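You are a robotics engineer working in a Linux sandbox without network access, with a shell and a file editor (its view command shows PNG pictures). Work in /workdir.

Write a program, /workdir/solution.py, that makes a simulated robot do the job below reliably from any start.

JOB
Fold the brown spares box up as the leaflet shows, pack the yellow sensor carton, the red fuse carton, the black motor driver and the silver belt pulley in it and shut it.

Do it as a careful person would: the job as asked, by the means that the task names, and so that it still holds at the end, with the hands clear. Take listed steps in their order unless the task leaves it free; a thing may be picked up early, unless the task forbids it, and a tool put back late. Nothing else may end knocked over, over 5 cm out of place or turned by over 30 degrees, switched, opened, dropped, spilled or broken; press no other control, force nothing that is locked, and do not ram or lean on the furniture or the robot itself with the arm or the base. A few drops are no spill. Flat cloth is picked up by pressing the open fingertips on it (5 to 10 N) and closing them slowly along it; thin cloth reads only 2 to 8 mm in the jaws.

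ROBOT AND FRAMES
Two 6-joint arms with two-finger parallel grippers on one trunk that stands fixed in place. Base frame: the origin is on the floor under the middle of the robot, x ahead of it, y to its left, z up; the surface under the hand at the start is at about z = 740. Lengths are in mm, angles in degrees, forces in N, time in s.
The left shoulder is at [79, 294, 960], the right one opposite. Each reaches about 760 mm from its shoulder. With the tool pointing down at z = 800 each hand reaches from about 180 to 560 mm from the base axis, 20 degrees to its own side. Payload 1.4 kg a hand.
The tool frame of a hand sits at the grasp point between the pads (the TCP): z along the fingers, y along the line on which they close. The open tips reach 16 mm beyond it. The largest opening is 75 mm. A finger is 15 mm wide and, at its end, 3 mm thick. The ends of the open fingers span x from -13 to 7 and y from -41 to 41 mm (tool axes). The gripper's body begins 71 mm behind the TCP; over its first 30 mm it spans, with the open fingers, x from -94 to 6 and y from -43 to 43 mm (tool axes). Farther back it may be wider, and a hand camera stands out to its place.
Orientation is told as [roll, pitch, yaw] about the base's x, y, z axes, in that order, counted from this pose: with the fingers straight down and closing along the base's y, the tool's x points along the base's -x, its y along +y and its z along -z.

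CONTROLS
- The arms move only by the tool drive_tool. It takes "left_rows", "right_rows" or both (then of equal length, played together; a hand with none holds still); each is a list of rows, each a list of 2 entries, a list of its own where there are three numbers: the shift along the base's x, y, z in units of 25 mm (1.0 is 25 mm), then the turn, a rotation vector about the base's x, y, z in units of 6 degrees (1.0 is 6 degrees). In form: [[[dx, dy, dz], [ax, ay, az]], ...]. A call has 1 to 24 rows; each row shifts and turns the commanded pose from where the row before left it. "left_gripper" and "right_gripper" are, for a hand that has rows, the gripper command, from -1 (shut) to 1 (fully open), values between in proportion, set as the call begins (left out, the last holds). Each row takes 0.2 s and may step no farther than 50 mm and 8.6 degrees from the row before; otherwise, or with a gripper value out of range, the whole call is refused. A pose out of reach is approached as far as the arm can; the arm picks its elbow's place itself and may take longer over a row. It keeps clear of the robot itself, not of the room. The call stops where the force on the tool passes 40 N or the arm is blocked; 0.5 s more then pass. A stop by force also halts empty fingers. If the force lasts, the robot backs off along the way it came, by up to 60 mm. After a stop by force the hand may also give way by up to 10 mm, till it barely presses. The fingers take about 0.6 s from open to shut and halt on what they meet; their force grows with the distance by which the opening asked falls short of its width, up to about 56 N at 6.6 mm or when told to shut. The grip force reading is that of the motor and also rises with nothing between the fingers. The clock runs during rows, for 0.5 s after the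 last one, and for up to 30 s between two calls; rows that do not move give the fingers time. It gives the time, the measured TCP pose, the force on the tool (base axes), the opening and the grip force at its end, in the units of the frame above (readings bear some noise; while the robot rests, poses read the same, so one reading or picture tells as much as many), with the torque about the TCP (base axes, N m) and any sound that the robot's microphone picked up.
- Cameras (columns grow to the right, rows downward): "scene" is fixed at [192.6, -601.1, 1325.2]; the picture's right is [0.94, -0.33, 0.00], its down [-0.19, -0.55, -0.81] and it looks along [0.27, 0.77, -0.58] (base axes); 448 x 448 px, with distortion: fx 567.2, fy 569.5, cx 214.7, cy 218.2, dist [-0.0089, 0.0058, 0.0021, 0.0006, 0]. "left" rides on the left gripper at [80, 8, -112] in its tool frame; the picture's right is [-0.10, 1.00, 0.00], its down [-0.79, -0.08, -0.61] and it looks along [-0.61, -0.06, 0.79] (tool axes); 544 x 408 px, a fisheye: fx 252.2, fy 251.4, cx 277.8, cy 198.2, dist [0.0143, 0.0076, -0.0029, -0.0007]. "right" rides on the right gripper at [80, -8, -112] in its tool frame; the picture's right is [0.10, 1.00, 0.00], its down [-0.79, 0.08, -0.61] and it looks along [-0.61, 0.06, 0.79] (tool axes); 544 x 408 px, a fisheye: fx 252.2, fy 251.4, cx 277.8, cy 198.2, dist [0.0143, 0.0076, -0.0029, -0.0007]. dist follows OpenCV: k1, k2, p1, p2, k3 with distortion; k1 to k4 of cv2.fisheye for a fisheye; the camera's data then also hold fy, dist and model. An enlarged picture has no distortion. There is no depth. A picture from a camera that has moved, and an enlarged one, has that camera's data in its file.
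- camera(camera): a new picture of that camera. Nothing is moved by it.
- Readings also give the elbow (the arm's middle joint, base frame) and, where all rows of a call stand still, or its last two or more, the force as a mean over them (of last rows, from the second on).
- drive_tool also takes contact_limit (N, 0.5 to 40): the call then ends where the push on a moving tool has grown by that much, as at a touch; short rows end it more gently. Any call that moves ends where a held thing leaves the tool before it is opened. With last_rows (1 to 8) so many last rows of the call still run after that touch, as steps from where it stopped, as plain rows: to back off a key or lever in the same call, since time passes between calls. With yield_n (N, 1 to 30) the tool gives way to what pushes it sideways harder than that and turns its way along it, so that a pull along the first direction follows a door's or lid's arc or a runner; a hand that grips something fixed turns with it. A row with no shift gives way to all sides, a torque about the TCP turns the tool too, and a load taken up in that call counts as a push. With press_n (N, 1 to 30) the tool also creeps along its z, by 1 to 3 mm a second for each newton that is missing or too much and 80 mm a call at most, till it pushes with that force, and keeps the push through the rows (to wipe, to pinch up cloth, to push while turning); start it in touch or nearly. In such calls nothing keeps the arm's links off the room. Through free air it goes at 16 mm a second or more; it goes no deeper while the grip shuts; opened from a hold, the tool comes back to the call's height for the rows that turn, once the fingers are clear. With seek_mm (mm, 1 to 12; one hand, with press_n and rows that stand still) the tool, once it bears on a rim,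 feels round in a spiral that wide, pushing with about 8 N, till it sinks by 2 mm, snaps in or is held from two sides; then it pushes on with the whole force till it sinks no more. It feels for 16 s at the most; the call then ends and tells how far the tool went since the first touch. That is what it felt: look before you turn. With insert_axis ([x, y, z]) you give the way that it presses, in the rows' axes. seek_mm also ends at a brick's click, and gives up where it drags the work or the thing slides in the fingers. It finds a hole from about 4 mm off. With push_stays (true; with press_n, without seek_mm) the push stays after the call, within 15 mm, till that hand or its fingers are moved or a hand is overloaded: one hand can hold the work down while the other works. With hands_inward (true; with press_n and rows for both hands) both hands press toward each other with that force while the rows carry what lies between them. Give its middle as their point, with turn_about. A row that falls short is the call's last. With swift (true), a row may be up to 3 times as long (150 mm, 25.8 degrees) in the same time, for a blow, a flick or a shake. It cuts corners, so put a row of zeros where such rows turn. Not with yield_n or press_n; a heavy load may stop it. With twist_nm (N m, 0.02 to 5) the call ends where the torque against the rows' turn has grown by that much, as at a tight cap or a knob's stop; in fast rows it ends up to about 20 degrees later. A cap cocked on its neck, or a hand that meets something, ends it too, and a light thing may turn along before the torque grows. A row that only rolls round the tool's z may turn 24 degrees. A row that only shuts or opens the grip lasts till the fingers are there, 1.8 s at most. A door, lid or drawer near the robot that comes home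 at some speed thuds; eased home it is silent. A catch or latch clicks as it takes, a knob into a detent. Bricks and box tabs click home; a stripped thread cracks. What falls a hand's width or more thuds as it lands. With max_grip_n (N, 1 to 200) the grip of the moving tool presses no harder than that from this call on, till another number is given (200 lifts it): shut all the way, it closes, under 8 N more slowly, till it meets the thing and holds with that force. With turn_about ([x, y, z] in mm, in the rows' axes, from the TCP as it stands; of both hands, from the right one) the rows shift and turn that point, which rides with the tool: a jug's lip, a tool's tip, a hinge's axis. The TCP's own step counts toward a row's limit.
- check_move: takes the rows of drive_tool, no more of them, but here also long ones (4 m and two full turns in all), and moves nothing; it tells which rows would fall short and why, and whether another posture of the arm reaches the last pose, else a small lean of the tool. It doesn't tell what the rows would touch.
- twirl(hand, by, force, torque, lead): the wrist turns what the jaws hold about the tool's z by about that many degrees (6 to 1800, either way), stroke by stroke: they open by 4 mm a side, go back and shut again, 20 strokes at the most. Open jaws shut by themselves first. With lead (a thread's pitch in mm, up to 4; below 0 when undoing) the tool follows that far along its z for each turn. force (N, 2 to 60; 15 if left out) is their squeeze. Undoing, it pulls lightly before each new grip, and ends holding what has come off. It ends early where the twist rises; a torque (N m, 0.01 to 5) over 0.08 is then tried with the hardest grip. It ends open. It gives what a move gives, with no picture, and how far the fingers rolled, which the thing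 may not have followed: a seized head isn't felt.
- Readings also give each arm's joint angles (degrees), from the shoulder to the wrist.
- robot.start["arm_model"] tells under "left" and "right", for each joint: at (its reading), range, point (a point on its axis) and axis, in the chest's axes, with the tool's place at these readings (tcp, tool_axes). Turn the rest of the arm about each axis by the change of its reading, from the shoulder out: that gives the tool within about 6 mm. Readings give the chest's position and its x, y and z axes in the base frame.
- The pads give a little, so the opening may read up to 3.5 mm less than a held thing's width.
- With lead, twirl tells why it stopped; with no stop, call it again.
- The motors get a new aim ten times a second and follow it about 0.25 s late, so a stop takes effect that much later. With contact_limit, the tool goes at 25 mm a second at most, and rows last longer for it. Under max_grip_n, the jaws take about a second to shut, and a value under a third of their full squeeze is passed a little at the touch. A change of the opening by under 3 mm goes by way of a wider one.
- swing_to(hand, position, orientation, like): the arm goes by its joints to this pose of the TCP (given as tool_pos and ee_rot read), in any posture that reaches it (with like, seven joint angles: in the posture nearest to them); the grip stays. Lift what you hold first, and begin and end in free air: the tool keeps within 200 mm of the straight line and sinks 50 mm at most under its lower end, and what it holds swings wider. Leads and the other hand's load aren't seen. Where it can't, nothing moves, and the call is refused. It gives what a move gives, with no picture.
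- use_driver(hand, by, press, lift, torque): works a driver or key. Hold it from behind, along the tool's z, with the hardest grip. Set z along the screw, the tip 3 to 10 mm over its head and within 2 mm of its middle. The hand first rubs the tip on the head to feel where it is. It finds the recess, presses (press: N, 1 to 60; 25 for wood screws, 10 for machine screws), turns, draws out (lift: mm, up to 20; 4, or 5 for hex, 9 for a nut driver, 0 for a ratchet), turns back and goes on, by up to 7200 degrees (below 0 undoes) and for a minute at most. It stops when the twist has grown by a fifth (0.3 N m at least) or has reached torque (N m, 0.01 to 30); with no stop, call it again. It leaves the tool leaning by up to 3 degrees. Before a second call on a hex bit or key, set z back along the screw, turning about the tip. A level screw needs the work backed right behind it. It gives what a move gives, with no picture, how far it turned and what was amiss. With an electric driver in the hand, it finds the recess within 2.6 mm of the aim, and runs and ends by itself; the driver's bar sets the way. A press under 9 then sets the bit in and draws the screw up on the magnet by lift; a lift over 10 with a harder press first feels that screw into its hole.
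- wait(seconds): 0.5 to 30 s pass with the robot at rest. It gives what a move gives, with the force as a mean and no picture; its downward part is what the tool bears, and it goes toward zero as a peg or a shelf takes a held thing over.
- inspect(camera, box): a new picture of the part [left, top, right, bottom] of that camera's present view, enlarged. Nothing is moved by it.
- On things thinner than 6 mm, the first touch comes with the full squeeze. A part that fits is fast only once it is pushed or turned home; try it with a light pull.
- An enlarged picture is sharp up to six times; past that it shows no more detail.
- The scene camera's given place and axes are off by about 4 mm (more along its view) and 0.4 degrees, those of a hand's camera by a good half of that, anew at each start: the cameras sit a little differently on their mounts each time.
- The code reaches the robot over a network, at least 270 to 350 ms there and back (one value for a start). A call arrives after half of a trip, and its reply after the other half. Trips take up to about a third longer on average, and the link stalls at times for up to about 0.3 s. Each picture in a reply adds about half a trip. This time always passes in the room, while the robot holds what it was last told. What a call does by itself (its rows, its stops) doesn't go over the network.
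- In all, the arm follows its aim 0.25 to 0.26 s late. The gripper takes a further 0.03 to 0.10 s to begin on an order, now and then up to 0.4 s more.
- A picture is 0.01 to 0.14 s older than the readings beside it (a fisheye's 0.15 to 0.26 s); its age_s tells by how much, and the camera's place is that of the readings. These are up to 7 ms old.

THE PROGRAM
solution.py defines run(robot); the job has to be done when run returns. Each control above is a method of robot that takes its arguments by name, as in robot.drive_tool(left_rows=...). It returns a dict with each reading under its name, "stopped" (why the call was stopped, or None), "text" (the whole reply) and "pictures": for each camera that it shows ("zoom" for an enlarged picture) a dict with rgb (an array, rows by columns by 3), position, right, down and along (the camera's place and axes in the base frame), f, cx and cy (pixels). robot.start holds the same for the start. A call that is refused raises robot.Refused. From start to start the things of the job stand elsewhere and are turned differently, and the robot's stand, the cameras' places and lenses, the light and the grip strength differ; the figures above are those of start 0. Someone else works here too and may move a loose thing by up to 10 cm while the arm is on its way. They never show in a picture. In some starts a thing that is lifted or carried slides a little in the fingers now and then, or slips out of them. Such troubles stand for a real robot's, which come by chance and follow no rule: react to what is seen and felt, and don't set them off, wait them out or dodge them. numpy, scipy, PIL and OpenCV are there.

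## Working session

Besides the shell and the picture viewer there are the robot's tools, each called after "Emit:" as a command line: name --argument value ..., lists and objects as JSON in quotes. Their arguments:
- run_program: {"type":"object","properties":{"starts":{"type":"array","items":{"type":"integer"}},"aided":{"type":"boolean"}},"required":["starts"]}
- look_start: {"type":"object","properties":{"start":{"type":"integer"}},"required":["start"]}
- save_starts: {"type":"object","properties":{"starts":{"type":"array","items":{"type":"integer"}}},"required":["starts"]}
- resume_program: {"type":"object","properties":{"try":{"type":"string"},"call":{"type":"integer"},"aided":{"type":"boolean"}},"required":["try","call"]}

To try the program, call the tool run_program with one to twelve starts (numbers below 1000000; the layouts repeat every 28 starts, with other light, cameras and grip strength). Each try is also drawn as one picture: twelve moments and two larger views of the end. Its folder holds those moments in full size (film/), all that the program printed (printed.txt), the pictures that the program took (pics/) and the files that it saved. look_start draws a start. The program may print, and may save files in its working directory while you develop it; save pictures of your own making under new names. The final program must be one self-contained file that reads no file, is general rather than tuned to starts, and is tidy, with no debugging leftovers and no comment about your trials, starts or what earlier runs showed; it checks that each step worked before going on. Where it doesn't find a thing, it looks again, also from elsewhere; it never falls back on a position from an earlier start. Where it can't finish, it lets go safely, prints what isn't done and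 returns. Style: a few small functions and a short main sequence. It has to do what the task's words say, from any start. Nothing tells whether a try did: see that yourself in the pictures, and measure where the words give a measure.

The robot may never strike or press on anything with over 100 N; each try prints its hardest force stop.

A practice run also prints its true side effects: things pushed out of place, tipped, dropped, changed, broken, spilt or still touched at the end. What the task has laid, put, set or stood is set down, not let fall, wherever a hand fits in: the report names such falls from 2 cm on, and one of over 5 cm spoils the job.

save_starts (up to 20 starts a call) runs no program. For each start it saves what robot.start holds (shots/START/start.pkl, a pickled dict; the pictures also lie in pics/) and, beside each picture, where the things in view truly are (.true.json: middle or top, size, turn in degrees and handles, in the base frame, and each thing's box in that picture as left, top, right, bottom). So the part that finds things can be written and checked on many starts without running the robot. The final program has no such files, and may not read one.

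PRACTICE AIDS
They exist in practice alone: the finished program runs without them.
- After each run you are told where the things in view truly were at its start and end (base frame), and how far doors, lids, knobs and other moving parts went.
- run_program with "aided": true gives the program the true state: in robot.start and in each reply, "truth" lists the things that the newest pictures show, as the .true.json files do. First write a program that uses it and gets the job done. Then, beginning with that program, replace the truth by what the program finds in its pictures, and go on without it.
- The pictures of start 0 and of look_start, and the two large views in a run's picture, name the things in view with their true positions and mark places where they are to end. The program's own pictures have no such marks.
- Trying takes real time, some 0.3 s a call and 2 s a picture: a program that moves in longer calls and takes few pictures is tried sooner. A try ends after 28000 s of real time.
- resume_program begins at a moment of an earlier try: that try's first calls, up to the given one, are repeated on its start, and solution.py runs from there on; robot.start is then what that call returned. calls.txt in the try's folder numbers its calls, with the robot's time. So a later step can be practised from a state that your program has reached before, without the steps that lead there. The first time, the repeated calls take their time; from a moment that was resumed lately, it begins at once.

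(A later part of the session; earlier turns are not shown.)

Emit:
run_program --starts '[9]' --aided true

```text
start 9: the program ran to its end; ended at 32 s after 31 calls; force stops 0; side effects: none; picture: runs/004_start9/film.png
truly, at the start (base frame, mm): brown spares box middle [354.0, 124.0, 741.0], turned 170.0 degrees; yellow sensor carton middle [570.0, 225.0, 750.0], turned 67.0 degrees; brown spares box inside top [354.0, 123.0, 743.0], turned 170.0 degrees; red fuse carton middle [559.0, 81.0, 750.0], turned -37.0 degrees; black motor driver middle [539.0, -68.0, 749.0], turned -92.0 degrees; silver belt pulley middle [473.0, -204.0, 750.0], turned 125.0 degrees; yellow lead middle [410.0, -462.0, 743.0]; yellow plug middle [253.0, -461.0, 746.0], turned -90.0 degrees; yellow lead middle [410.0, -422.0, 743.0]; yellow plug middle [253.0, -421.0, 746.0], turned -90.0 degrees; yellow lead middle [410.0, -382.0, 743.0]; brown spares box right side middle [246.0, 143.0, 741.0], turned to -0.0 degrees (shut 90.0, open 0.0); yellow plug middle [253.0, -381.0, 746.0], turned -90.0 degrees; brown spares box right front ear middle [263.0, 244.0, 741.0], turned to -0.0 degrees (shut 90.0, open 0.0); brown spares box front wall middle [371.0, 225.0, 741.0], turned to -0.0 degrees (shut 90.0, open 0.0); yellow lead middle [410.0, -342.0, 743.0]
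truly, at the end (base frame, mm): brown spares box middle [354.0, 124.0, 741.0], turned 170.0 degrees; yellow sensor carton middle [570.0, 225.0, 750.0], turned 67.0 degrees; brown spares box inside top [354.0, 123.0, 743.0], turned 170.0 degrees; red fuse carton middle [559.0, 81.0, 750.0], turned -37.0 degrees; black motor driver middle [539.0, -68.0, 749.0], turned -92.0 degrees; silver belt pulley middle [473.0, -204.0, 750.0], turned 125.0 degrees; yellow lead middle [410.0, -462.0, 743.0]; yellow plug middle [253.0, -461.0, 746.0], turned -90.0 degrees; yellow lead middle [410.0, -422.0, 743.0]; yellow plug middle [253.0, -421.0, 746.0], turned -90.0 degrees; yellow lead middle [410.0, -382.0, 743.0]; brown spares box right side middle [246.0, 143.0, 741.0], turned to -0.0 degrees (shut 90.0, open 0.0); yellow plug middle [253.0, -381.0, 746.0], turned -90.0 degrees; brown spares box right back ear middle [230.0, 42.0, 741.0], turned to 0.0 degrees (shut 90.0, open 0.0); brown spares box back wall middle [337.0, 24.0, 741.0], turned to -0.0 degrees (shut 90.0, open 0.0); yellow lead middle [410.0, -342.0, 743.0]
truly, parts that move: brown spares box right side turns from 90 (shut) to 0 (open) degrees: -0 at the start, -0 to -0 on the way, -0 at the end; brown spares box right front ear turns from 90 (shut) to 0 (open) degrees: -0 at the start, -0 to -0 on the way, -0 at the end; brown spares box front wall turns from 90 (shut) to 0 (open) degrees: -0 at the start, -0 to -0 on the way, -0 at the end; brown spares box inner wall turns from 90 (shut) to 0 (open) degrees: -0 at the start, -0 to -0 on the way, -0 at the end; brown spares box wall top turns from 90 (shut) to 0 (open) degrees: -0 at the start, -0 to -0 on the way, -0 at the end; brown spares box right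 back ear turns from 90 (shut) to 0 (open) degrees: 0 at the start, 0 to 0 on the way, 0 at the end; brown spares box back wall turns from 90 (shut) to 0 (open) degrees: -0 at the start, -0 to -0 on the way, -0 at the end
r carton', 'centre': [570.0, 225.0, 750.0], 'size': [75.0, 32.0, 20.0], 'yaw': 67.0, 'tilt': 0, 'foot_top_z': [740.0, 760.0]}, {'name': 'brown spares box inside', 'top': [354.0, 123.0, 743.0], 'size': [141.0, 116.0], 'yaw': 170.0}, {'name': 'red fuse carton', 'centre': [559.0, 81.0, 750.0], 'size': [50.0, 36.0, 20.0], 'yaw': -37.0, 'tilt': 0, 'foot_top_z': [740.0, 760.0]}, {'name': 'black motor driver', 'centre': [539.0, -68.0, 749.0], 'size': [62.0, 42.0, 19.0], 'yaw': -92.0, 'tilt': 0, 'foot_top_z': [740.0, 759.0]}, {'name': 'silver belt pulley', 'centre': [473.0, -204.0, 750.0], 'size': [39.0, 39.0, 20.0], 'yaw': 125.0, 'tilt': 0, 'foot_top_z': [740.0, 760.0]}, {'name': 'yellow lead', 'centre': [410.0, -462.0, 743.0], 'corners': [[274.0, -461.0, 746.0], [546.0, -461.0, 746.0], [546.0, -461.0, 746.0], [274.0, -461.0, 746.0]], 'top_z': 746.0}, {'name': 'yellow plug', 'centre': [253.0, -461.0, 746.0], 'size': [13.0, 13.0, 46.0], 'yaw': -90.0, 'tilt': 90, 'foot_top_z': [739.0, 754.0]}, {'name': 'yellow lead', 'centre': [410.0, -422.0, 743.0], 'corners': [[274.0, -421.0, 746.0], [546.0, -421.0, 746.0], [546.0, -421.0, 746.0], [274.0, -421.0, 746.0]], 'top_z': 746.0}, {'name': 'yellow plug', 'centre': [253.0, -421.0, 746.0], 'size': [13.0, 13.0, 46.0], 'yaw': -90.0, 'tilt': 90, 'foot_top_z': [739.0, 754.0]}, {'name': 'yellow lead', 'centre': [410.0, -382.0, 743.0], 'corners': [[274.0, -381.0, 746.0], [546.0, -381.0, 746.0], [546.0, -381.0, 746.0], [274.0, -381.0, 746.0]], 'top_z': 746.0}, {'name': 'brown spares box right side', 'centre': [246.0, 143.0, 741.0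], 'moves': 'turns', 'axis': [0.17, 0.99, 0.0], 'pivot': [272.0, 138.0, 741.0], 'now': -0.0, 'shut_open': [90.0, 0.0]}, {'name': 'yellow plug', 'centre': [253.0, -381.0, 746.0], 'size': [13.0, 13.0, 46.0], 'yaw': -90.0, 'tilt': 90, 'foot_top_z': [739.0, 754.0]}, {'name': 'brown spares box right back ear', 'centre': [230.0, 42.0, 741.0], 'handles': [[230.0, 20.0, 741.0]], 'moves': 'turns', 'axis': [-0.99, 0.17, 0.0], 'pivot': [234.0, 71.0, 741.0], 'now': 0.0, 'shut_open': [90.0, 0.0]}, {'name': 'brown spares box back wall', 'centre': [337.0, 24.0, 741.0], 'moves': 'turns', 'axis': [-0.99, 0.17, 0.0], 'pivot': [342.0, 49.0, 741.0], 'now': -0.0, 'shut_open': [90.0, 0.0]}, {'name': 'yellow lead', 'centre': [410.0, -342.0, 743.0], 'corners': [[274.0, -341.0, 746.0], [546.0, -341.0, 746.0], [546.0, -341.0, 746.0], [274.0, -341.0, 746.0]], 'top_z': 746.0}], 'pictures': {}}
61.683592796325684
['Refused', 'start']
```

```bash
cd /workdir; d=$(ls -d runs/* | tail -1); cat $d/printed.txt | cut -c1-600; ls $d/pics | grep png | tr '\n' ' '
```

```text
/workdir/runs/004_start9 ['.link', 'solution.py', 'printed.txt', 'pics']
t 0.0 stopped None ['scene', 'right', 'left']
    left [285.2, 171.4, 984.5] [-0.6, 0.1, -0.6] [-0.7, 0.4, -0.4] 75.1 [25.3, 5.6, 0.0, 97.8, 76.5, 89.4, 24.7]
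    right [349.7, -486.1, 951.0] [-0.7, -0.5, -0.7] [-0.8, -1.0, -0.6] 75.0 [-29.0, 24.0, 0.0, 82.0, 73.3, 90.4, -28.3]
t: 1.1
left_tool_pos: [285.2, 171.5, 984.5]
left_ee_rot: [-0.6, 0.1, -0.6]
left_force: [0.2, -0.3, 0.4]
left_mean force: [0.18, 0.27, 0.04]
left_wrist_torque: [-0.02, 0.0, 0.01]
left_finger_gap: 75.1
left_finger_force: 0.1
left_joint angles: [25.3, 5.6, 0.0, 97.8, 76.5, 89.4, 24.7]
left_elbow: [102.1, 280.3, 1223.2]
right_tool_pos: [349.9, -486.0, 951.0]
right_ee_rot: [-0.7, -0.4, -0.7]
right_force: [-0.3, 0.9, 0.1]
right_mean force: [0.05, 0.21, 0.16]
right_wrist_torque: [-0.03, -0.02, 0.02]
right_finger_gap: 75.0
right_finger_force: 0.0
right_joint angles: [-29.1, 24.0, 0.0, 82.0, 73.3, 90.4, -28.3]
right_elbow: [172.8, -363.5, 1200.5]
left joints allow a turn about the tool's z of: [150.0, -90.0]
chest position: [0.1, -0.1, 959.9]
chest axes: [[1.0, 0.0, 0.0], [0.0, 1.0, 0.0], [0.0, 0.0, 1.0]]
dict_keys(['stopped', 'text', 't', 'left_tool_pos', 'left_ee_rot', 'left_force', 'left_mean force', 'left_wrist_torque', 'left_finger_gap', 'left_finger_force', 'left_joint angles', 'left_elbow', 'right_tool_pos', 'right_ee_rot', 'right_force', 'right_mean force', 'right_wrist_torque', 'right_finger_gap', 'right_finger_force', 'right_joint angles', 'right_elbow', "left joints allow a turn about the tool's z of", 'chest position', 'chest axes', 'truth', 'pictures'])
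2.1864829063415527
t 2.4 stopped None []
    left [285.2, 171.5, 984.5] [-0.6, 0.1, -0.6] [-1.2, 0.3, -0.2] 75.1 [25.3, 5.6, 0.0, 97.8, 76.5, 89.4, 24.7]
    right [349.9, -486.0, 951.0] [-0.7, -0.4, -0.7] [-0.5, -0.2, -0.9] 75.0 [-29.1, 24.0, 0.0, 82.0, 73.3, 90.4, -28.3]
t 3.6 stopped None []
    left [285.2, 171.5, 984.5] [-0.6, 0.1, -0.6] [-0.8, 0.4, -0.7] 75.1 [25.3, 5.6, 0.0, 97.8, 76.5, 89.4, 24.7]
    right [349.9, -486.0, 951.0] [-0.7, -0.4, -0.7] [-0.2, -0.8, 0.4] 75.0 [-29.1, 24.0, 0.0, 82.0, 73.3, 90.4, -28.3]
t 5.7 stopped None []
    left [288.6, 320.9, 984.3] [0.0, 0.1, 0.8] [2.5, -0.6, 1.0] 75.1 [-4.5, 0.3, 0.0, 103.3, 76.5, 90.0, -3.7]
    right [349.8, -486.1, 951.0] [-0.7, -0.4, -0.7] [0.2, -0.7, 0.0] 75.0 [-29.1, 24.0, 0.0, 82.0, 73.3, 90.4, -28.3]
t 6.9 stopped None []
    left [288.4, 321.9, 984.2] [0.0, 0.1, -0.2] [2.0, 0.4, 0.4] 75.1 [-4.6, 0.3, 0.0, 103.3, 76.5, 90.0, -4.7]
    right [349.8, -486.1, 951.0] [-0.7, -0.4, -0.7] [0.5, -0.9, -0.3] 75.0 [-29.1, 24.0, 0.0, 82.0, 73.3, 90.4, -28.3]
t 11.4 stopped None []
    left [288.5, 320.9, 984.2] [-0.1, 0.1, -0.4] [2.0, 0.3, 1.6] 75.1 [-4.4, 0.3, 0.0, 103.4, 76.5, 90.0, -4.7]
    right [349.8, -486.1, 951.0] [-0.7, -0.4, -0.8] [0.3, 0.5, 0.2] 75.0 [-29.1, 24.0, 0.0, 82.0, 73.3, 90.4, -28.3]
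t 12.5 stopped None []
    left [288.5, 320.4, 984.2] [-0.1, 0.1, -0.5] [1.9, 1.6, 0.7] 75.1 [-4.2, 0.3, 0.0, 103.4, 76.5, 89.9, -4.7]
    right [349.8, -486.1, 951.0] [-0.7, -0.4, -0.8] [-0.3, -1.3, 0.0] 75.0 [-29.1, 24.0, 0.0, 82.0, 73.3, 90.4, -28.3]
t 13.5 stopped None []
    left [288.3, 319.0, 984.3] [-0.1, 0.1, -0.8] [2.2, 0.9, 1.5] 75.1 [-3.9, 0.3, 0.0, 103.4, 76.5, 89.9, -4.7]
    right [349.8, -486.1, 951.0] [-0.7, -0.4, -0.8] [0.1, 0.1, -0.4] 75.0 [-29.1, 24.0, 0.0, 82.0, 73.3, 90.4, -28.3]
t 14.5 stopped None []
    left [288.2, 316.7, 984.3] [-0.1, 0.1, -0.8] [3.2, 0.9, 2.2] 75.1 [-3.4, 0.3, 0.0, 103.4, 76.5, 89.9, -4.2]
    right [349.8, -486.1, 951.0] [-0.7, -0.4, -0.8] [0.7, 0.0, 0.0] 75.0 [-29.1, 24.0, 0.0, 82.0, 73.3, 90.4, -28.3]
t 15.6 stopped None []
    left [287.1, 316.1, 982.8] [-0.1, 0.5, -0.7] [2.9, 0.9, 1.6] 75.1 [-3.3, 0.3, 0.0, 103.8, 76.4, 89.9, -4.1]
    right [349.8, -486.1, 951.0] [-0.7, -0.4, -0.8] [0.2, 0.2, -0.6] 75.0 [-29.1, 24.0, 0.0, 82.0, 73.3, 90.4, -28.3]
t 16.7 stopped None []
    left [284.9, 316.2, 980.9] [-0.1, 0.9, -0.7] [2.3, 1.1, 1.0] 75.1 [-3.4, 0.3, 0.0, 104.3, 76.4, 89.9, -4.1]
    right [349.8, -486.1, 951.0] [-0.7, -0.4, -0.8] [0.7, 0.0, -0.3] 75.0 [-29.1, 24.0, 0.0, 82.0, 73.3, 90.4, -28.3]
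t 17.7 stopped None []
    left [284.3, 315.9, 978.6] [-0.2, 1.1, -0.7] [3.0, 1.2, 1.0] 75.1 [-3.3, 0.3, 0.0, 104.9, 76.0, 89.9, -4.1]
    right [349.8, -486.1, 951.0] [-0.7, -0.4, -0.8] [0.1, -0.5, 0.9] 75.0 [-29.1, 24.0, 0.0, 82.0, 73.3, 90.4, -28.3]
t 18.7 stopped None []
    left [285.7, 316.0, 977.2] [-0.1, 0.8, -0.7] [3.5, 0.1, 1.3] 75.1 [-3.3, 0.3, 0.0, 105.1, 75.5, 89.9, -4.1]
    right [349.8, -486.1, 951.0] [-0.7, -0.4, -0.7] [0.2, 0.9, -0.3] 75.0 [-29.1, 24.0, 0.0, 82.0, 73.3, 90.4, -28.3]
t 19.8 stopped None []
    left [286.0, 316.0, 977.0] [-0.1, 0.7, -0.7] [2.9, 1.3, 1.1] 75.1 [-3.3, 0.3, 0.0, 105.1, 75.4, 89.9, -4.1]
    right [349.8, -486.1, 951.0] [-0.7, -0.4, -0.7] [-0.3, 0.7, 0.0] 75.0 [-29.1, 24.0, 0.0, 82.0, 73.3, 90.4, -28.3]
t 20.8 stopped None []
    left [285.7, 316.2, 977.1] [-0.1, 0.8, -0.7] [1.2, 0.5, 0.4] 75.1 [-3.4, 0.3, 0.0, 105.1, 75.4, 89.9, -4.1]
    right [349.8, -486.1, 951.0] [-0.7, -0.4, -0.7] [0.5, -0.7, 0.0] 75.0 [-29.1, 24.0, 0.0, 82.0, 73.3, 90.4, -28.3]
t 21.9 stopped None []
    left [285.5, 316.0, 977.2] [-0.1, 0.8, -0.7] [0.9, 1.2, -1.4] 75.1 [-3.3, 0.2, 0.0, 105.1, 75.5, 89.9, -4.1]
    right [349.7, -486.1, 951.0] [-0.7, -0.4, -0.7] [0.8, 0.3, 0.7] 75.0 [-29.1, 24.0, 0.0, 82.0, 73.3, 90.4, -28.3]
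t 23.0 stopped None []
    left [283.5, 315.7, 977.9] [-0.2, 1.2, -0.7] [0.2, 1.0, -2.5] 75.1 [-3.3, 0.2, 0.0, 105.1, 75.9, 89.9, -4.1]
    right [349.7, -486.1, 951.0] [-0.7, -0.4, -0.7] [-0.3, -0.9, 0.5] 75.0 [-29.1, 24.0, 0.0, 82.0, 73.3, 90.4, -28.3]
t 24.1 stopped None []
    left [284.4, 316.0, 978.6] [-0.2, 1.1, -0.7] [-1.4, -0.3, -3.1] 75.1 [-3.3, 0.2, 0.0, 104.9, 76.0, 89.9, -4.1]
    right [349.7, -486.1, 951.0] [-0.7, -0.4, -0.7] [0.2, -0.1, -0.6] 75.0 [-29.1, 24.0, 0.0, 82.0, 73.3, 90.4, -28.3]
t 25.1 stopped None []
    left [287.0, 316.0, 980.8] [-0.1, 0.5, -0.7] [-2.7, 0.5, -2.8] 75.1 [-3.3, 0.3, 0.0, 104.2, 76.0, 89.9, -4.1]
    right [349.7, -486.1, 951.0] [-0.7, -0.4, -0.7] [0.0, -0.3, -0.3] 75.0 [-29.1, 24.0, 0.0, 82.0, 73.3, 90.4, -28.3]
t 26.2 stopped None []
    left [288.7, 316.4, 982.3] [-0.1, 0.1, -0.7] [-3.2, -0.3, -1.7] 75.1 [-3.3, 0.3, 0.0, 103.8, 76.0, 89.9, -4.1]
    right [349.7, -486.1, 950.9] [-0.7, -0.4, -0.7] [0.6, 0.2, 0.0] 75.0 [-29.1, 24.0, 0.0, 82.0, 73.3, 90.4, -28.3]
t 27.3 stopped None []
    left [290.9, 316.0, 983.5] [-0.1, -0.2, -0.8] [-2.7, -0.2, -1.9] 75.1 [-3.3, 0.5, 0.0, 103.3, 76.0, 89.9, -4.1]
    right [349.7, -486.1, 950.9] [-0.7, -0.4, -0.7] [-0.2, -0.2, -0.8] 75.0 [-29.1, 24.0, 0.0, 82.0, 73.3, 90.4, -28.3]
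t 29.8 stopped None []
    left [292.8, 114.7, 983.0] [-1.2, -0.3, -1.7] [-2.9, 2.5, -2.1] 75.1 [33.6, 12.7, 0.0, 89.7, 76.7, 89.2, 31.8]
    right [349.7, -486.1, 950.9] [-0.7, -0.4, -0.7] [0.9, 0.1, 1.0] 75.0 [-29.1, 24.0, 0.0, 82.0, 73.3, 90.4, -28.3]
t: 31.6
left_tool_pos: [292.0, 114.6, 983.3]
left_ee_rot: [-1.1, -0.1, -1.0]
left_force: [-2.4, 2.1, -1.9]
left_mean force: [-2.8, 2.47, -2.17]
left_wrist_torque: [0.0, -0.03, -0.04]
left_finger_gap: 75.1
left_finger_force: 0.0
left_joint angles: [33.6, 12.7, 0.0, 89.7, 76.9, 89.2, 32.6]
left_elbow: [123.2, 254.8, 1215.6]
right_tool_pos: [349.7, -486.1, 950.9]
right_ee_rot: [-0.7, -0.4, -0.7]
right_force: [-1.4, -0.4, -0.1]
right_mean force: [0.1, 0.07, 0.06]
right_wrist_torque: [-0.02, -0.01, -0.03]
right_finger_gap: 75.0
right_finger_force: 0.1
right_joint angles: [-29.1, 24.0, 0.0, 82.0, 73.3, 90.4, -28.3]
right_elbow: [172.8, -363.5, 1200.5]
chest position: [0.1, -0.1, 959.9]
chest axes: [[1.0, 0.0, 0.0], [0.0, 1.0, 0.0], [0.0, 0.0, 1.0]]
{'stopped': None, 'text': 'left hand would fall short: row 3, 4 (row 3: joint 6 at its end (1 is at the shoulder); short by 3.0 mm and 93.0 degrees; no clear posture reaches the last pose from here)', 'left hand would fall short': 'row 3, 4 (row 3: joint 6 at its end (1 is at the shoulder); short by 3.0 mm and 93.0 degrees; no clear posture reaches the last pose from here)', 'truth': [{'name': 'brown spares box', 'centre': [354.0, 124.0, 741.0], 'size': [168.0, 153.0, 3.0], 'yaw': 170.0, 'tilt': 0, 'foot_top_z': [740.0, 743.0]}, {'name': 'yellow sensor carton', 'centre': [570.0, 225.0, 750.0],
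61.683592796325684
['Refused', 'start']
000_left.png 000_right.png 000_scene.png 007_zoom.png 008_zoom.png 009_zoom.png 010_zoom.png 011_zoom.png 012_zoom.png 013_zoom.png 
```

```bash
cd /workdir; cat > mont.py <<'EOF'
#!/usr/bin/env python3
"""mont.py cols scale files... -> tmp/a.png"""
import sys, os
from PIL import Image, ImageDraw
cols=int(sys.argv[1]); sc=float(sys.argv[2]); fs=sys.argv[3:]
ims=[Image.open(f).convert('RGB') for f in fs]
w=int(max(i.size[0] for i in ims)*sc); h=int(max(i.size[1] for i in ims)*sc)
rows=(len(ims)+cols-1)//cols
M=Image.new('RGB',(w*cols,h*rows))
for k,(f,im) in enumerate(zip(fs,ims)):
    im=im.resize((int(im.size[0]*sc),int(im.size[1]*sc)),Image.LANCZOS)
    ImageDraw.Draw(im).text((3,2),os.path.basename(f)[:-4],fill=(255,255,0))
    M.paste(im,((k%cols)*w,(k//cols)*h))
M.save('/workdir/tmp/a.png')
EOF
chmod +x mont.py; ./mont.py 4 1 runs/004_start9/pics/*zoom.png
```

```text
(no output)
```

View /workdir/tmp/a.png

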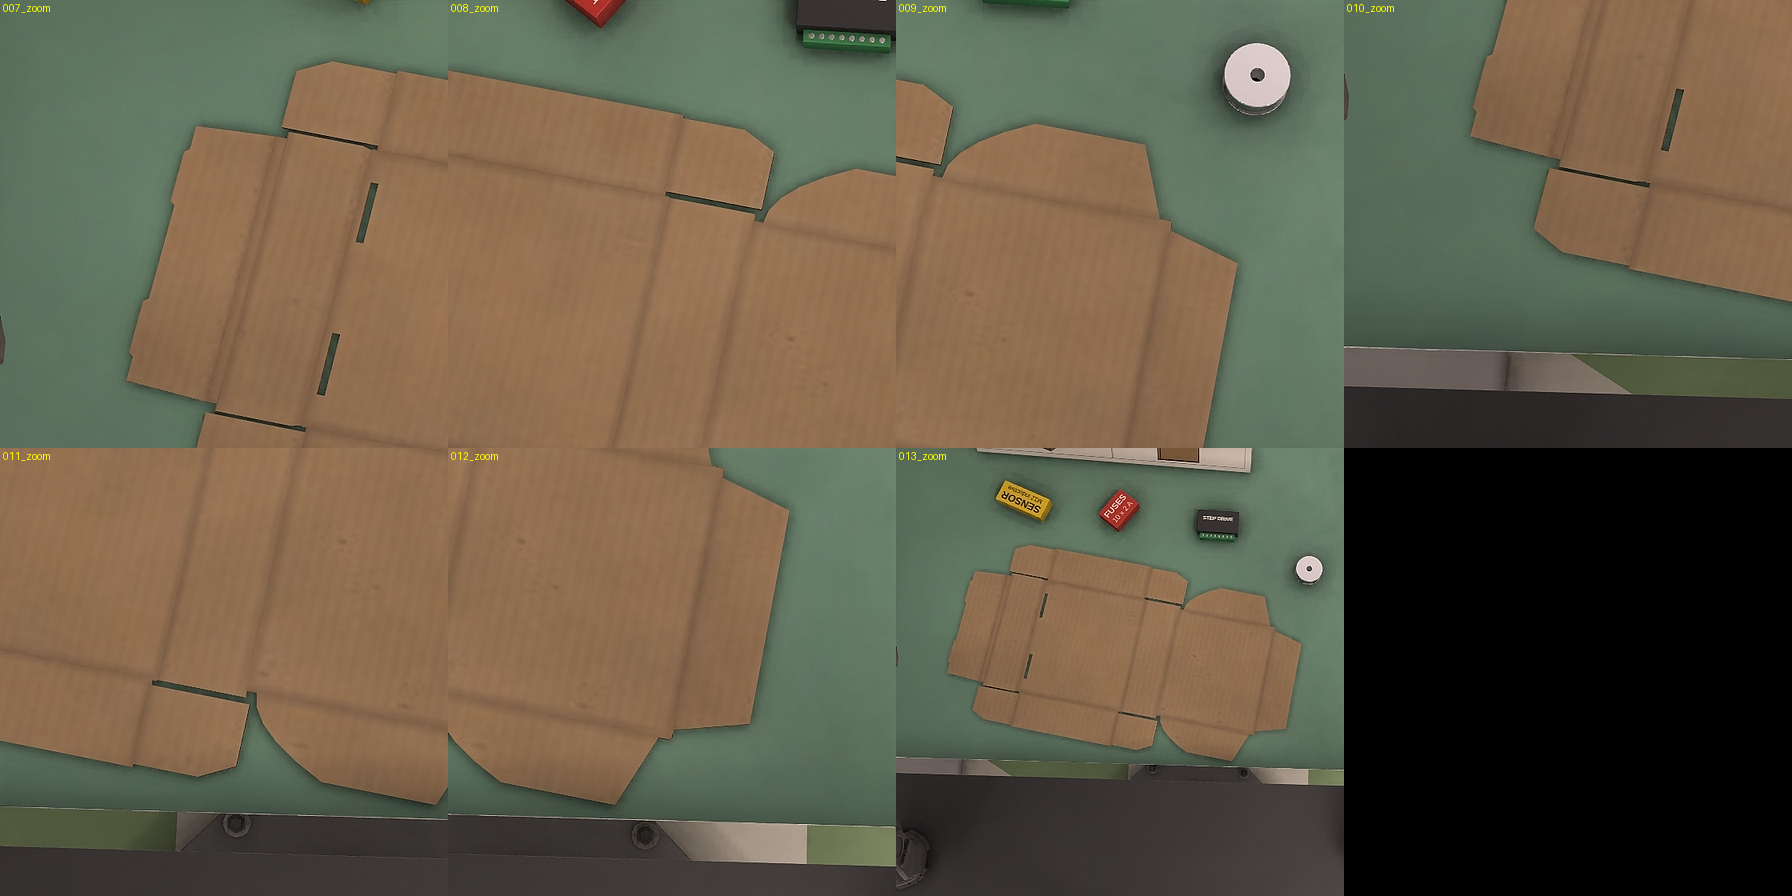

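```bash
cd /workdir; cat > tmp/ortho.py <<'EOF'
import json, numpy as np, cv2, glob
S=3
U,V=np.meshgrid(np.arange(-150,150,1/S),np.arange(-330,200,1/S),indexing='ij')
a=np.radians(-10)
P=np.stack([354+U*np.cos(a)-V*np.sin(a),124+U*np.sin(a)+V*np.cos(a),743+0*U],-1)
acc=np.zeros(U.shape+(3,));w=np.zeros(U.shape)
for f in sorted(glob.glob('runs/004_start9/pics/*zoom.json'))[:6]:
    c=json.load(open(f)); im=cv2.imread(f[:-4]+'png')
    d=P-c['position']; z=d@c['along']
    x=(d@c['right'])/z*c['f']+c['cx']; y=(d@c['down'])/z*c['f']+c['cy']
    ok=(x>1)&(x<446)&(y>1)&(y<446)
    o=cv2.remap(im,x.astype('f4'),y.astype('f4'),cv2.INTER_CUBIC)
    acc+=o*ok[...,None]; w+=ok
o=(acc/np.maximum(w,1)[...,None]).astype('u1')
np.save('tmp/ortho.npy',o)
g=np.clip((o.astype(float)-40)*1.7,0,255).astype('u1')
m=((o[...,2].astype(int)-o[...,1])>5).astype('u1')
cs,_=cv2.findContours(m,cv2.RETR_LIST,cv2.CHAIN_APPROX_NONE)
for c in cs:
    if len(c)>150:
        p=cv2.approxPolyDP(c,2.5,True)[:,0]
        print([(round(float(q[1]/S-150),1),round(float(q[0]/S-330),1)) for q in p])
        cv2.polylines(g,[p],True,(255,0,0),1)
cv2.imwrite('tmp/a.png',g)
G=o.astype(float).sum(-1)
pr=G[(150-30)*S:(150+30)*S].mean(0)
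from scipy.signal import find_peaks
print('v creases',find_peaks(-pr,prominence=6)[0]/S-330)
pr=G[:,(330-40)*S:(330+40)*S].mean(1);print('u creases',find_peaks(-pr,prominence=6)[0]/S-150)
pr=G[:,(330-240)*S:(330-170)*S].mean(1);print('u lid creases',find_peaks(-pr,prominence=6)[0]/S-150)
pr=G[(150+95)*S:(150+125)*S].mean(0);print('ear creases',find_peaks(-pr,prominence=6)[0]/S-330)
EOF
python3 tmp/ortho.py
```

```text
[(38.0, 63.0), (38.7, 66.0), (73.3, 66.3), (74.3, 65.3), (73.3, 62.3), (39.0, 62.0)]
[(-53.7, 62.3), (-53.0, 65.3), (-18.3, 65.7), (-17.3, 64.7), (-18.3, 61.7), (-52.7, 61.3)]
[(-67.3, 175.7), (-70.7, 122.0), (-75.0, 120.3), (-74.0, 68.0), (-76.3, 68.0), (-77.0, 125.7), (-111.3, 125.7), (-122.0, 105.0), (-121.7, 67.7), (-123.7, 65.7), (-123.0, -79.0), (-121.0, -80.7), (-120.7, -117.7), (-110.3, -137.0), (-76.0, -136.7), (-75.7, -80.7), (-74.3, -79.7), (-72.3, -83.0), (-72.0, -133.3), (-69.3, -134.0), (-68.3, -137.0), (-69.3, -139.3), (-76.7, -141.0), (-83.7, -145.7), (-92.7, -155.3), (-101.3, -168.7), (-110.0, -186.0), (-109.7, -251.0), (-68.0, -268.7), (-67.0, -275.0), (-61.7, -276.7), (-49.7, -317.0), (74.7, -316.3), (86.0, -276.0), (92.0, -273.3), (92.3, -267.7), (134.0, -249.7), (133.3, -184.0), (124.7, -167.0), (116.3, -154.7), (107.3, -145.0), (99.0, -139.7), (92.0, -138.3), (91.0, -135.3), (92.0, -133.0), (95.0, -132.0), (94.7, -82.3), (96.3, -78.7), (97.7, -79.3), (98.7, -135.7), (133.7, -135.3), (143.7, -115.7), (143.3, -79.3), (145.3, -77.3), (144.7, 61.7), (144.3, 68.3), (142.3, 71.7), (142.3, 108.0), (132.3, 127.3), (97.0, 127.0), (96.7, 69.0), (95.0, 68.7), (94.0, 72.0), (95.7, 77.7), (95.3, 120.7), (94.7, 122.3), (92.0, 122.3), (90.7, 124.0), (87.0, 177.0), (73.3, 177.0), (71.0, 179.7), (64.0, 180.0), (40.7, 179.7), (37.7, 176.7), (-17.3, 176.0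), (-21.0, 179.0), (-51.3, 178.7), (-53.7, 176.0)]
[(-131.7, -270.7), (-130.0, -272.0), (-127.7, -278.7), (-126.3, -278.0), (-124.7, -279.3), (-122.0, -279.3), (-121.3, -278.0), (-119.7, -278.7), (-115.0, -272.3), (-115.3, -270.0), (-117.3, -274.7), (-116.7, -275.7), (-122.0, -277.3), (-125.7, -274.7), (-128.7, -274.3), (-127.3, -267.7), (-121.0, -266.0), (-118.7, -268.0), (-118.3, -266.0), (-122.0, -264.0), (-125.7, -264.0), (-130.0, -268.7), (-130.0, -270.7)]
[(-142.0, -152.3), (-142.0, -150.0), (-140.7, -149.0), (-139.3, -151.3), (-137.7, -151.3), (-139.0, -150.3), (-137.7, -148.3), (-139.0, -147.3), (-142.3, -150.0), (-144.3, -149.7), (-147.7, -143.7), (-144.3, -138.7), (-143.0, -139.0), (-142.3, -137.7), (-139.7, -138.3), (-140.7, -136.3), (-147.0, -138.3), (-147.7, -139.3), (-146.0, -140.7), (-148.0, -141.3), (-147.0, -142.7), (-149.3, -143.7), (-148.0, -150.0), (-147.0, -149.3)]
[(-139.3, -132.3), (-142.3, -111.3), (-149.7, -112.0), (-149.7, -126.3), (-147.0, -126.0), (-145.7, -129.0), (-142.3, -130.7), (-141.3, -130.0), (-141.3, -131.3)]
[(-104.0, -330.0), (-114.0, -275.7), (-118.3, -279.3), (-120.7, -285.0), (-123.3, -287.0), (-122.7, -288.0), (-125.0, -288.7), (-125.7, -291.0), (-127.0, -290.7), (-126.0, -291.3), (-127.7, -293.0), (-127.0, -294.3), (-129.3, -295.0), (-130.3, -298.3), (-131.3, -299.0), (-131.3, -296.3), (-133.3, -295.3), (-131.7, -301.0), (-135.0, -296.7), (-137.0, -297.3), (-136.3, -294.7), (-133.3, -294.3), (-133.0, -292.0), (-134.7, -292.0), (-133.3, -289.7), (-132.0, -291.0), (-131.7, -288.7), (-130.3, -290.0), (-131.3, -291.0), (-128.7, -290.3), (-130.7, -289.7), (-129.3, -287.0), (-130.3, -287.7), (-131.7, -285.7), (-133.0, -286.0), (-132.7, -284.3), (-131.0, -285.0), (-131.3, -282.3), (-132.7, -282.0), (-131.7, -283.3), (-133.0, -284.7),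 (-133.3, -281.7), (-134.7, -280.7), (-134.0, -279.7), (-135.3, -280.3), (-136.3, -279.3), (-138.0, -281.7), (-139.7, -281.3), (-137.3, -278.0), (-132.7, -279.3), (-133.3, -278.7), (-132.3, -278.3), (-136.7, -272.7), (-136.3, -269.0), (-139.0, -268.7), (-137.0, -266.7), (-137.7, -265.0), (-135.7, -264.0), (-136.7, -263.7), (-136.3, -261.7), (-135.0, -260.3), (-137.0, -261.7), (-137.7, -259.0), (-139.3, -260.0), (-140.0, -258.7), (-138.3, -256.7), (-139.3, -256.3), (-138.3, -252.7), (-139.7, -252.3), (-139.7, -247.0), (-141.7, -244.0), (-140.7, -241.0), (-143.7, -239.7), (-142.3, -237.7), (-141.3, -239.0), (-143.0, -236.3), (-141.7, -234.3), (-143.0, -232.7), (-142.3, -229.0), (-144.3, -229.3), (-146.7, -228.0), (-146.0, -227.3), (-148.0, -227.3), (-146.3, -226.0), (-144.0, -228.3), (-145.0, -225.7), (-144.0, -222.7), (-147.0, -223.0), (-145.0, -220.3), (-145.7, -221.0), (-147.0, -219.0), (-145.7, -217.3), (-147.3, -218.0), (-148.3, -217.0), (-149.0, -218.0), (-146.3, -219.7), (-149.7, -222.3), (-148.7, -221.0), (-150.0, -219.3), (-150.0, -223.3), (-149.0, -223.3), (-150.0, -224.3), (-150.0, -232.3), (-148.3, -234.3), (-149.0, -236.3), (-150.0, -235.0), (-150.0, -240.7), (-147.0, -240.7), (-148.0, -243.0), (-146.3, -244.3), (-144.0, -243.0), (-142.3, -244.0), (-144.7, -244.7), (-145.0, -247.3), (-147.3, -247.7), (-147.7, -249.0), (-148.3, -246.3), (-148.3, -249.3), (-150.0, -249.3), (-148.3, -251.7), (-150.0, -253.0), (-150.0, -261.3), (-149.0, -261.3), (-148.3, -258.3), (-147.0, -258.3), (-147.7, -259.7), (-145.7, -257.7), (-145.3, -259.7), (-144.7, -258.0), (-143.3, -258.7), (-144.7, -260.0), (-143.7, -261.3), (-145.3, -262.3), (-144.3, -264.7), (-147.7, -265.0), (-146.7, -266.7), (-144.7, -265.3), (-146.3, -268.7), (-148.0, -267.3), (-147.7, -268.3), (-149.0, -268.7),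 (-148.3, -265.7), (-150.0, -265.0), (-148.7, -266.0), (-150.0, -266.3), (-150.0, -273.7), (-148.0, -274.3), (-150.0, -275.3), (-148.7, -275.7), (-150.0, -277.3), (-148.3, -275.7), (-147.0, -276.3), (-147.0, -274.3), (-145.0, -273.3), (-146.0, -276.0), (-141.3, -275.0), (-141.0, -276.3), (-142.7, -277.3), (-141.7, -279.0), (-140.3, -277.7), (-138.3, -278.3), (-140.3, -279.0), (-141.0, -281.0), (-143.7, -279.0), (-143.7, -276.7), (-146.0, -278.7), (-146.7, -277.0), (-148.7, -279.0), (-150.0, -278.3), (-148.7, -279.7), (-148.7, -282.0), (-149.7, -283.0), (-150.0, -282.0), (-150.0, -294.7), (-149.0, -294.0), (-148.0, -296.3), (-147.0, -293.3), (-145.0, -295.3), (-146.7, -298.7), (-150.0, -296.3), (-149.0, -304.7), (-145.7, -305.3), (-144.7, -304.0), (-143.7, -305.0), (-145.7, -307.7), (-143.0, -306.7), (-143.7, -305.7), (-142.3, -303.3), (-140.3, -305.7), (-141.7, -307.0), (-140.3, -308.3), (-141.0, -309.0), (-141.7, -307.7), (-142.0, -311.7), (-145.0, -314.3), (-146.3, -312.7), (-145.3, -309.3), (-148.3, -306.7), (-147.0, -306.0), (-148.7, -305.7), (-147.3, -312.7), (-146.3, -312.7), (-147.0, -314.3), (-145.7, -313.3), (-146.7, -316.0), (-145.7, -315.0), (-142.7, -316.0), (-141.7, -317.7), (-143.7, -318.0), (-140.0, -320.7), (-141.7, -321.3), (-141.0, -322.3), (-143.0, -324.7), (-144.3, -323.3), (-142.3, -321.3), (-143.0, -319.3), (-145.7, -320.3), (-144.0, -329.3)]
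v creases [-317.33333333 -304.66666667 -296.33333333 -274.33333333 -265.
 -257.66666667 -250.         -242.66666667 -235.33333333 -228.
 -220.33333333 -211.         -203.66666667 -189.         -181.66666667
 -174.         -166.66666667 -159.33333333 -152.         -144.66666667
 -132.         -119.33333333 -112.66666667 -105.66666667  -97.33333333
  -82.          -63.33333333  -58.          -49.66666667  -41.66666667
  -33.66666667  -28.          -19.66666667  -11.66666667   -3.66666667
    4.33333333   26.66666667   34.33333333   56.33333333   62.
   65.66666667   70.66666667   81.66666667   90.           96.66666667
  104.66666667  112.          120.66666667  127.66666667  149.66666667
  158.33333333  165.          172.          177.        ]
u creases [-124.          -73.           94.66666667  145.66666667]
u lid creases [-141.         -110.33333333 -108.66666667  -67.33333333  -25.
   90.33333333  129.66666667  134.33333333]
ear creases [-264.33333333 -248.33333333 -242.66666667 -234.66666667 -204.66666667
 -196.33333333 -181.33333333 -158.33333333 -137.33333333 -136.
 -124.         -110.66666667 -102.          -95.33333333  -86.33333333
  -78.66666667  -77.          -66.66666667  -60.          -51.33333333
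  -44.33333333  -36.66666667  -27.33333333  -20.66666667  -13.66666667
   -5.            1.66666667    9.66666667   17.           25.66666667
   32.33333333   41.           48.           67.33333333   80.33333333
   89.           97.66666667  104.          113.          119.66666667
  126.          128.        ]
```

View /workdir/tmp/a.png

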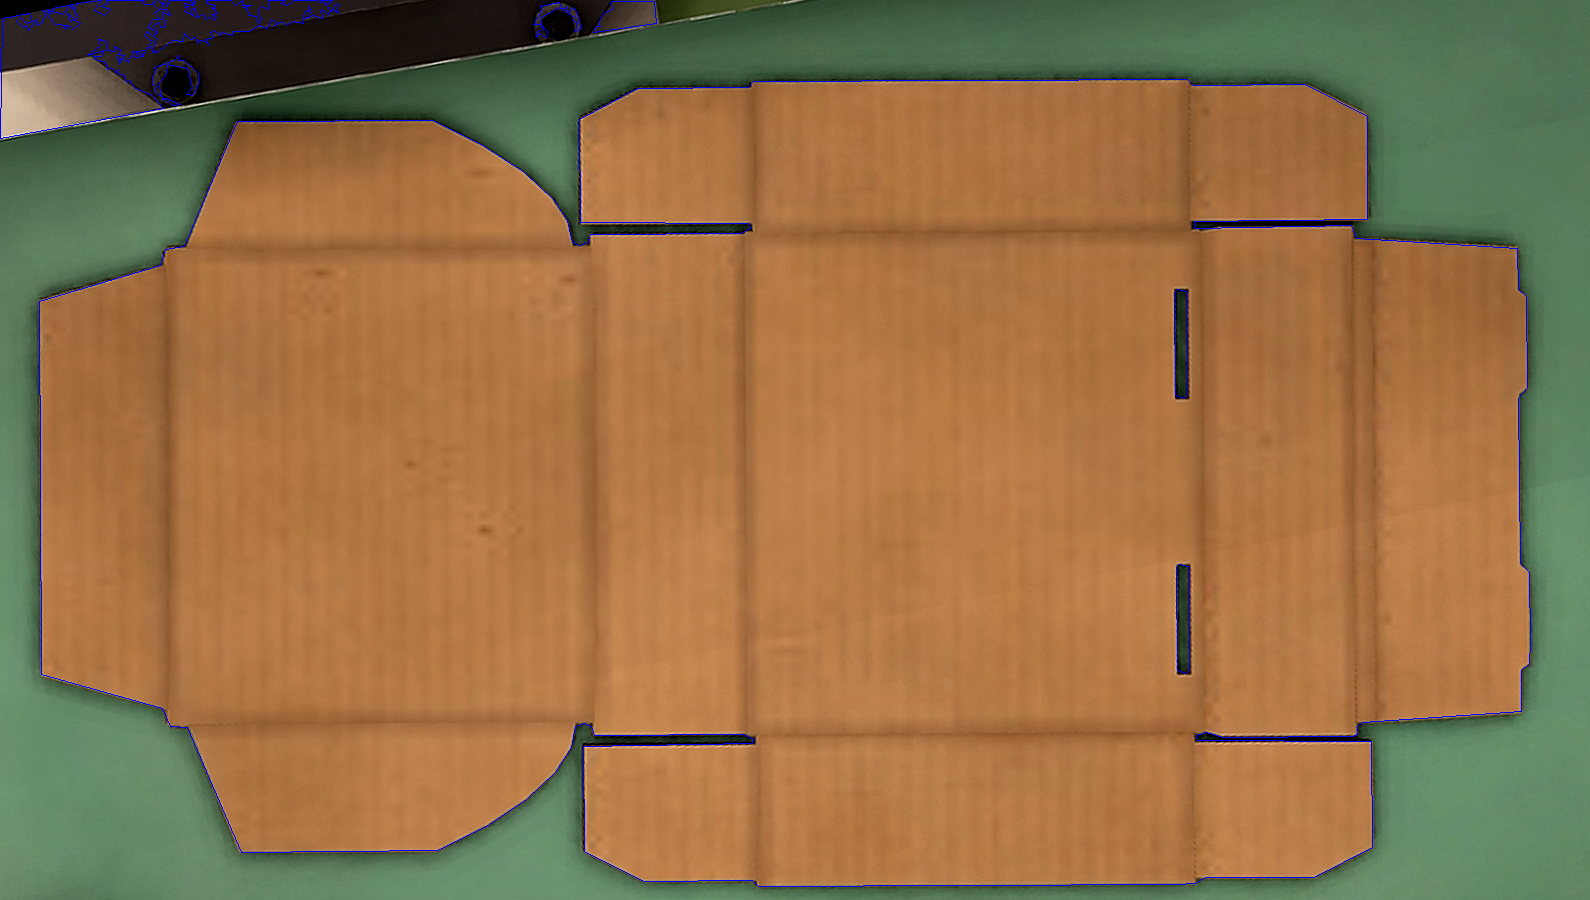

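```bash
cd /workdir; mkdir -p dev; cat > tmp/piv.py <<'EOF'
import json, numpy as np, collections
acc=collections.defaultdict(list)
for i in range(14):
    seen={}
    for cam in ('scene','left','right'):
        for t in json.load(open(f'shots/{i}/pics/000_{cam}.true.json'))['things']:
            seen[t['name']]=t
    b=seen['brown spares box']; c=np.array(b['centre'][:2]); a=np.radians(b['yaw']-180)
    R=np.array([[np.cos(a),np.sin(a)],[-np.sin(a),np.cos(a)]])
    for n,t in seen.items():
        if 'moves' in t and 'spares' in n:
            h=t.get('handles',[t['centre']])[0]
            acc[n].append(np.r_[R@(t['pivot'][:2]-c),R@(t['centre'][:2]-c),R@(h[:2]-c)])
for n,v in sorted(acc.items()): print(n[17:].ljust(16),len(v),np.mean(v,0).round(1))
EOF
python3 tmp/piv.py
cat > dev/base.py <<'EOF'
import numpy as np, pickle, time, cv2
from scipy.spatial.transform import Rotation as Rot
R0=np.diag([-1.,1,-1])
HANDS=('left','right')
def rot(axis,deg):
    a=np.asarray(axis,float); return Rot.from_rotvec(a/np.linalg.norm(a)*np.radians(deg)).as_matrix()
def rotvec(R): return np.degrees(Rot.from_matrix(R).as_rotvec())
def ori(r,p,y): return Rot.from_euler('xyz',[r,p,y],degrees=True).as_matrix()@R0
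def rpy(R): return Rot.from_matrix(R@R0).as_euler('xyz',degrees=True)
def log(*a):
    with open('log.txt','a') as f: print(*a,file=f)
np.set_printoptions(precision=1,suppress=True,linewidth=200)
class Rig:
    def __init__(s,robot):
        s.robot=robot; s.last=robot.start; s.cmd={h:s.read(h) for h in HANDS}; s.shots=[]
    def read(s,h): return np.array(s.last[h+'_tool_pos']),ori(*s.last[h+'_ee_rot'])
    def rows(s,h,path,mm,deg):
        p,R=s.cmd[h]; out=[]
        for q,Q in path:
            q=np.array(q,float); Q=R if Q is None else Q
            w=rotvec(Q@R.T); n=max(1,int(np.ceil(max(np.linalg.norm(q-p)/mm,np.linalg.norm(w)/deg))))
            out+=[[((q-p)/n/25).tolist(),(w/n/6).tolist()]]*n; p,R=q,Q
        s.cmd[h]=(p,R); return out
    def go(s,left=None,right=None,mm=35,deg=8,grip={},hold=0,**kw):
        rows={h:s.rows(h,pa,mm,deg) for h,pa in (('left',left),('right',right)) if pa is not None}
        for h in grip: rows.setdefault(h,[])
        n=max(1,max(map(len,rows.values()))+hold); Z=[[0,0,0],[0,0,0]]
        for i in range(0,n,24):
            a={h+'_rows':(r+[Z]*(n-len(r)))[i:i+24] for h,r in rows.items()}
            a.update({h+'_gripper':g for h,g in grip.items()})
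            s.last=s.robot.drive_tool(**a,**kw)
            if s.last['stopped']:
                log('STOP',s.last['stopped'])
                for h in rows: s.cmd[h]=s.read(h)
                break
        for h in rows:
            p,R=s.read(h); log('t%.0f'%s.last['t'],h,p,rpy(R),'err',p-s.cmd[h][0],rotvec(R@s.cmd[h][1].T),'F',s.last[h+'_force'],'gap',s.last[h+'_finger_gap'])
        return s.last
    def shot(s,cam,box=None):
        r=s.robot.camera(camera=cam) if box is None else s.robot.inspect(camera=cam,box=box)
        pic=r['pictures'][cam if box is None else 'zoom']
        s.shots.append(dict(cam=cam,pic=pic,read={k:v for k,v in s.last.items() if k not in('pictures','text','truth')},truth=r.get('truth'),cmd=dict(s.cmd)))
        return pic
    def save(s): pickle.dump(dict(shots=s.shots,start=s.robot.start),open('shots.pkl','wb'))
def zoom_on(pic,P,half):
    d=np.array(P)-pic['position']; z=d@pic['along']
    x=d@pic['right']/z*pic['f']+pic['cx']; y=d@pic['down']/z*pic['f']+pic['cy']; k=half/z*pic['f']
    h,w=pic['rgb'].shape[:2]
    return [int(max(0,x-k)),int(max(0,y-k)),int(min(w,x+k)),int(min(h,y+k))]
EOF
cat > solution.py <<'EOF'
import sys; sys.path.insert(0,'/workdir/dev')
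from base import *
def run(robot):
    g=Rig(robot); sc=robot.start['pictures']['scene']
    P=np.array([330,-150,900.])
    d=P-sc['position']; d/=np.linalg.norm(d)
    z=np.array([0,0,-1.]); z-=d*(z@d); z/=np.linalg.norm(z)
    R=np.stack([np.cross(d,z),d,z],1)
    g.go(right=[(P,R)],left=[([300,330,950],None)],hold=2)
    g.shot('scene',zoom_on(sc,P-z*90,150)); g.shot('scene',zoom_on(sc,P-z*30,60))
    R2=rot(z,-90)@R
    g.go(right=[(P,R2)],hold=2)
    g.shot('scene',zoom_on(sc,P-z*90,150)); g.shot('scene',zoom_on(sc,P-z*30,60))
    g.shot('right')
    g.go(grip={'right':-1},hold=4)
    g.shot('scene',zoom_on(sc,P-z*30,60));g.shot('right')
    g.go(right=[(P,rot(z,-45)@R)],hold=2,grip={'right':1})
    g.shot('scene',zoom_on(sc,P-z*30,70))
    rng=np.random.default_rng(0)
    for h,o,park in (('right','left',[250,380,950]),('left','right',[250,-380,950])):
        g.go(**{o:[(park,ori(0,0,0))]})
        for i in range(22):
            p=[rng.uniform(280,420),rng.uniform(-80,200),rng.uniform(800,900)]
            yaw=rng.uniform(-40,90)*(1 if h=='right' else -1)
            g.go(**{h:[(p,ori(rng.uniform(-25,25),rng.uniform(-15,25),yaw))]},hold=2)
            g.shot(h)
    g.save()
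EOF
```

```text
back wall        7 [ 3.000e-01 -7.660e+01  1.000e-01 -1.024e+02  1.000e-01 -1.024e+02]
front wall       13 [  0.3  76.7   0.  102.3   0.  102.3]
inner wall       7 [1.000e-01 1.343e+02 2.000e-01 1.596e+02 2.000e-01 1.765e+02]
left back ear    6 [ 110.4  -73.2  109.4 -101.8   99.1 -123.7]
left front ear   6 [110.3  73.1 109.8 102.8  99.2 125.2]
left lid wing    3 [  79.4 -199.1   99.3 -202.5  114.1 -214.3]
left side        5 [ 84.   -0.2 109.9  -0.  109.9  -0. ]
lid              6 [ 2.000e-01 -1.274e+02  1.000e-01 -1.991e+02  1.000e-01 -1.991e+02]
lid flap         3 [   1.  -270.     1.  -291.8    1.3 -305.2]
right back ear   6 [-110.3  -73.1 -109.6 -101.7 -105.1 -123.5]
right front ear  8 [-110.3   73.4 -109.6  102.5 -105.2  125.1]
right lid wing   4 [ -78.6 -199.4  -98.3 -202.7 -113.6 -215. ]
right side       10 [ -83.9   -0.  -109.7    0.2 -109.7    0.2]
wall top         10 [  0.4 127.5   0.4 131.1   0.4 131.1]
```

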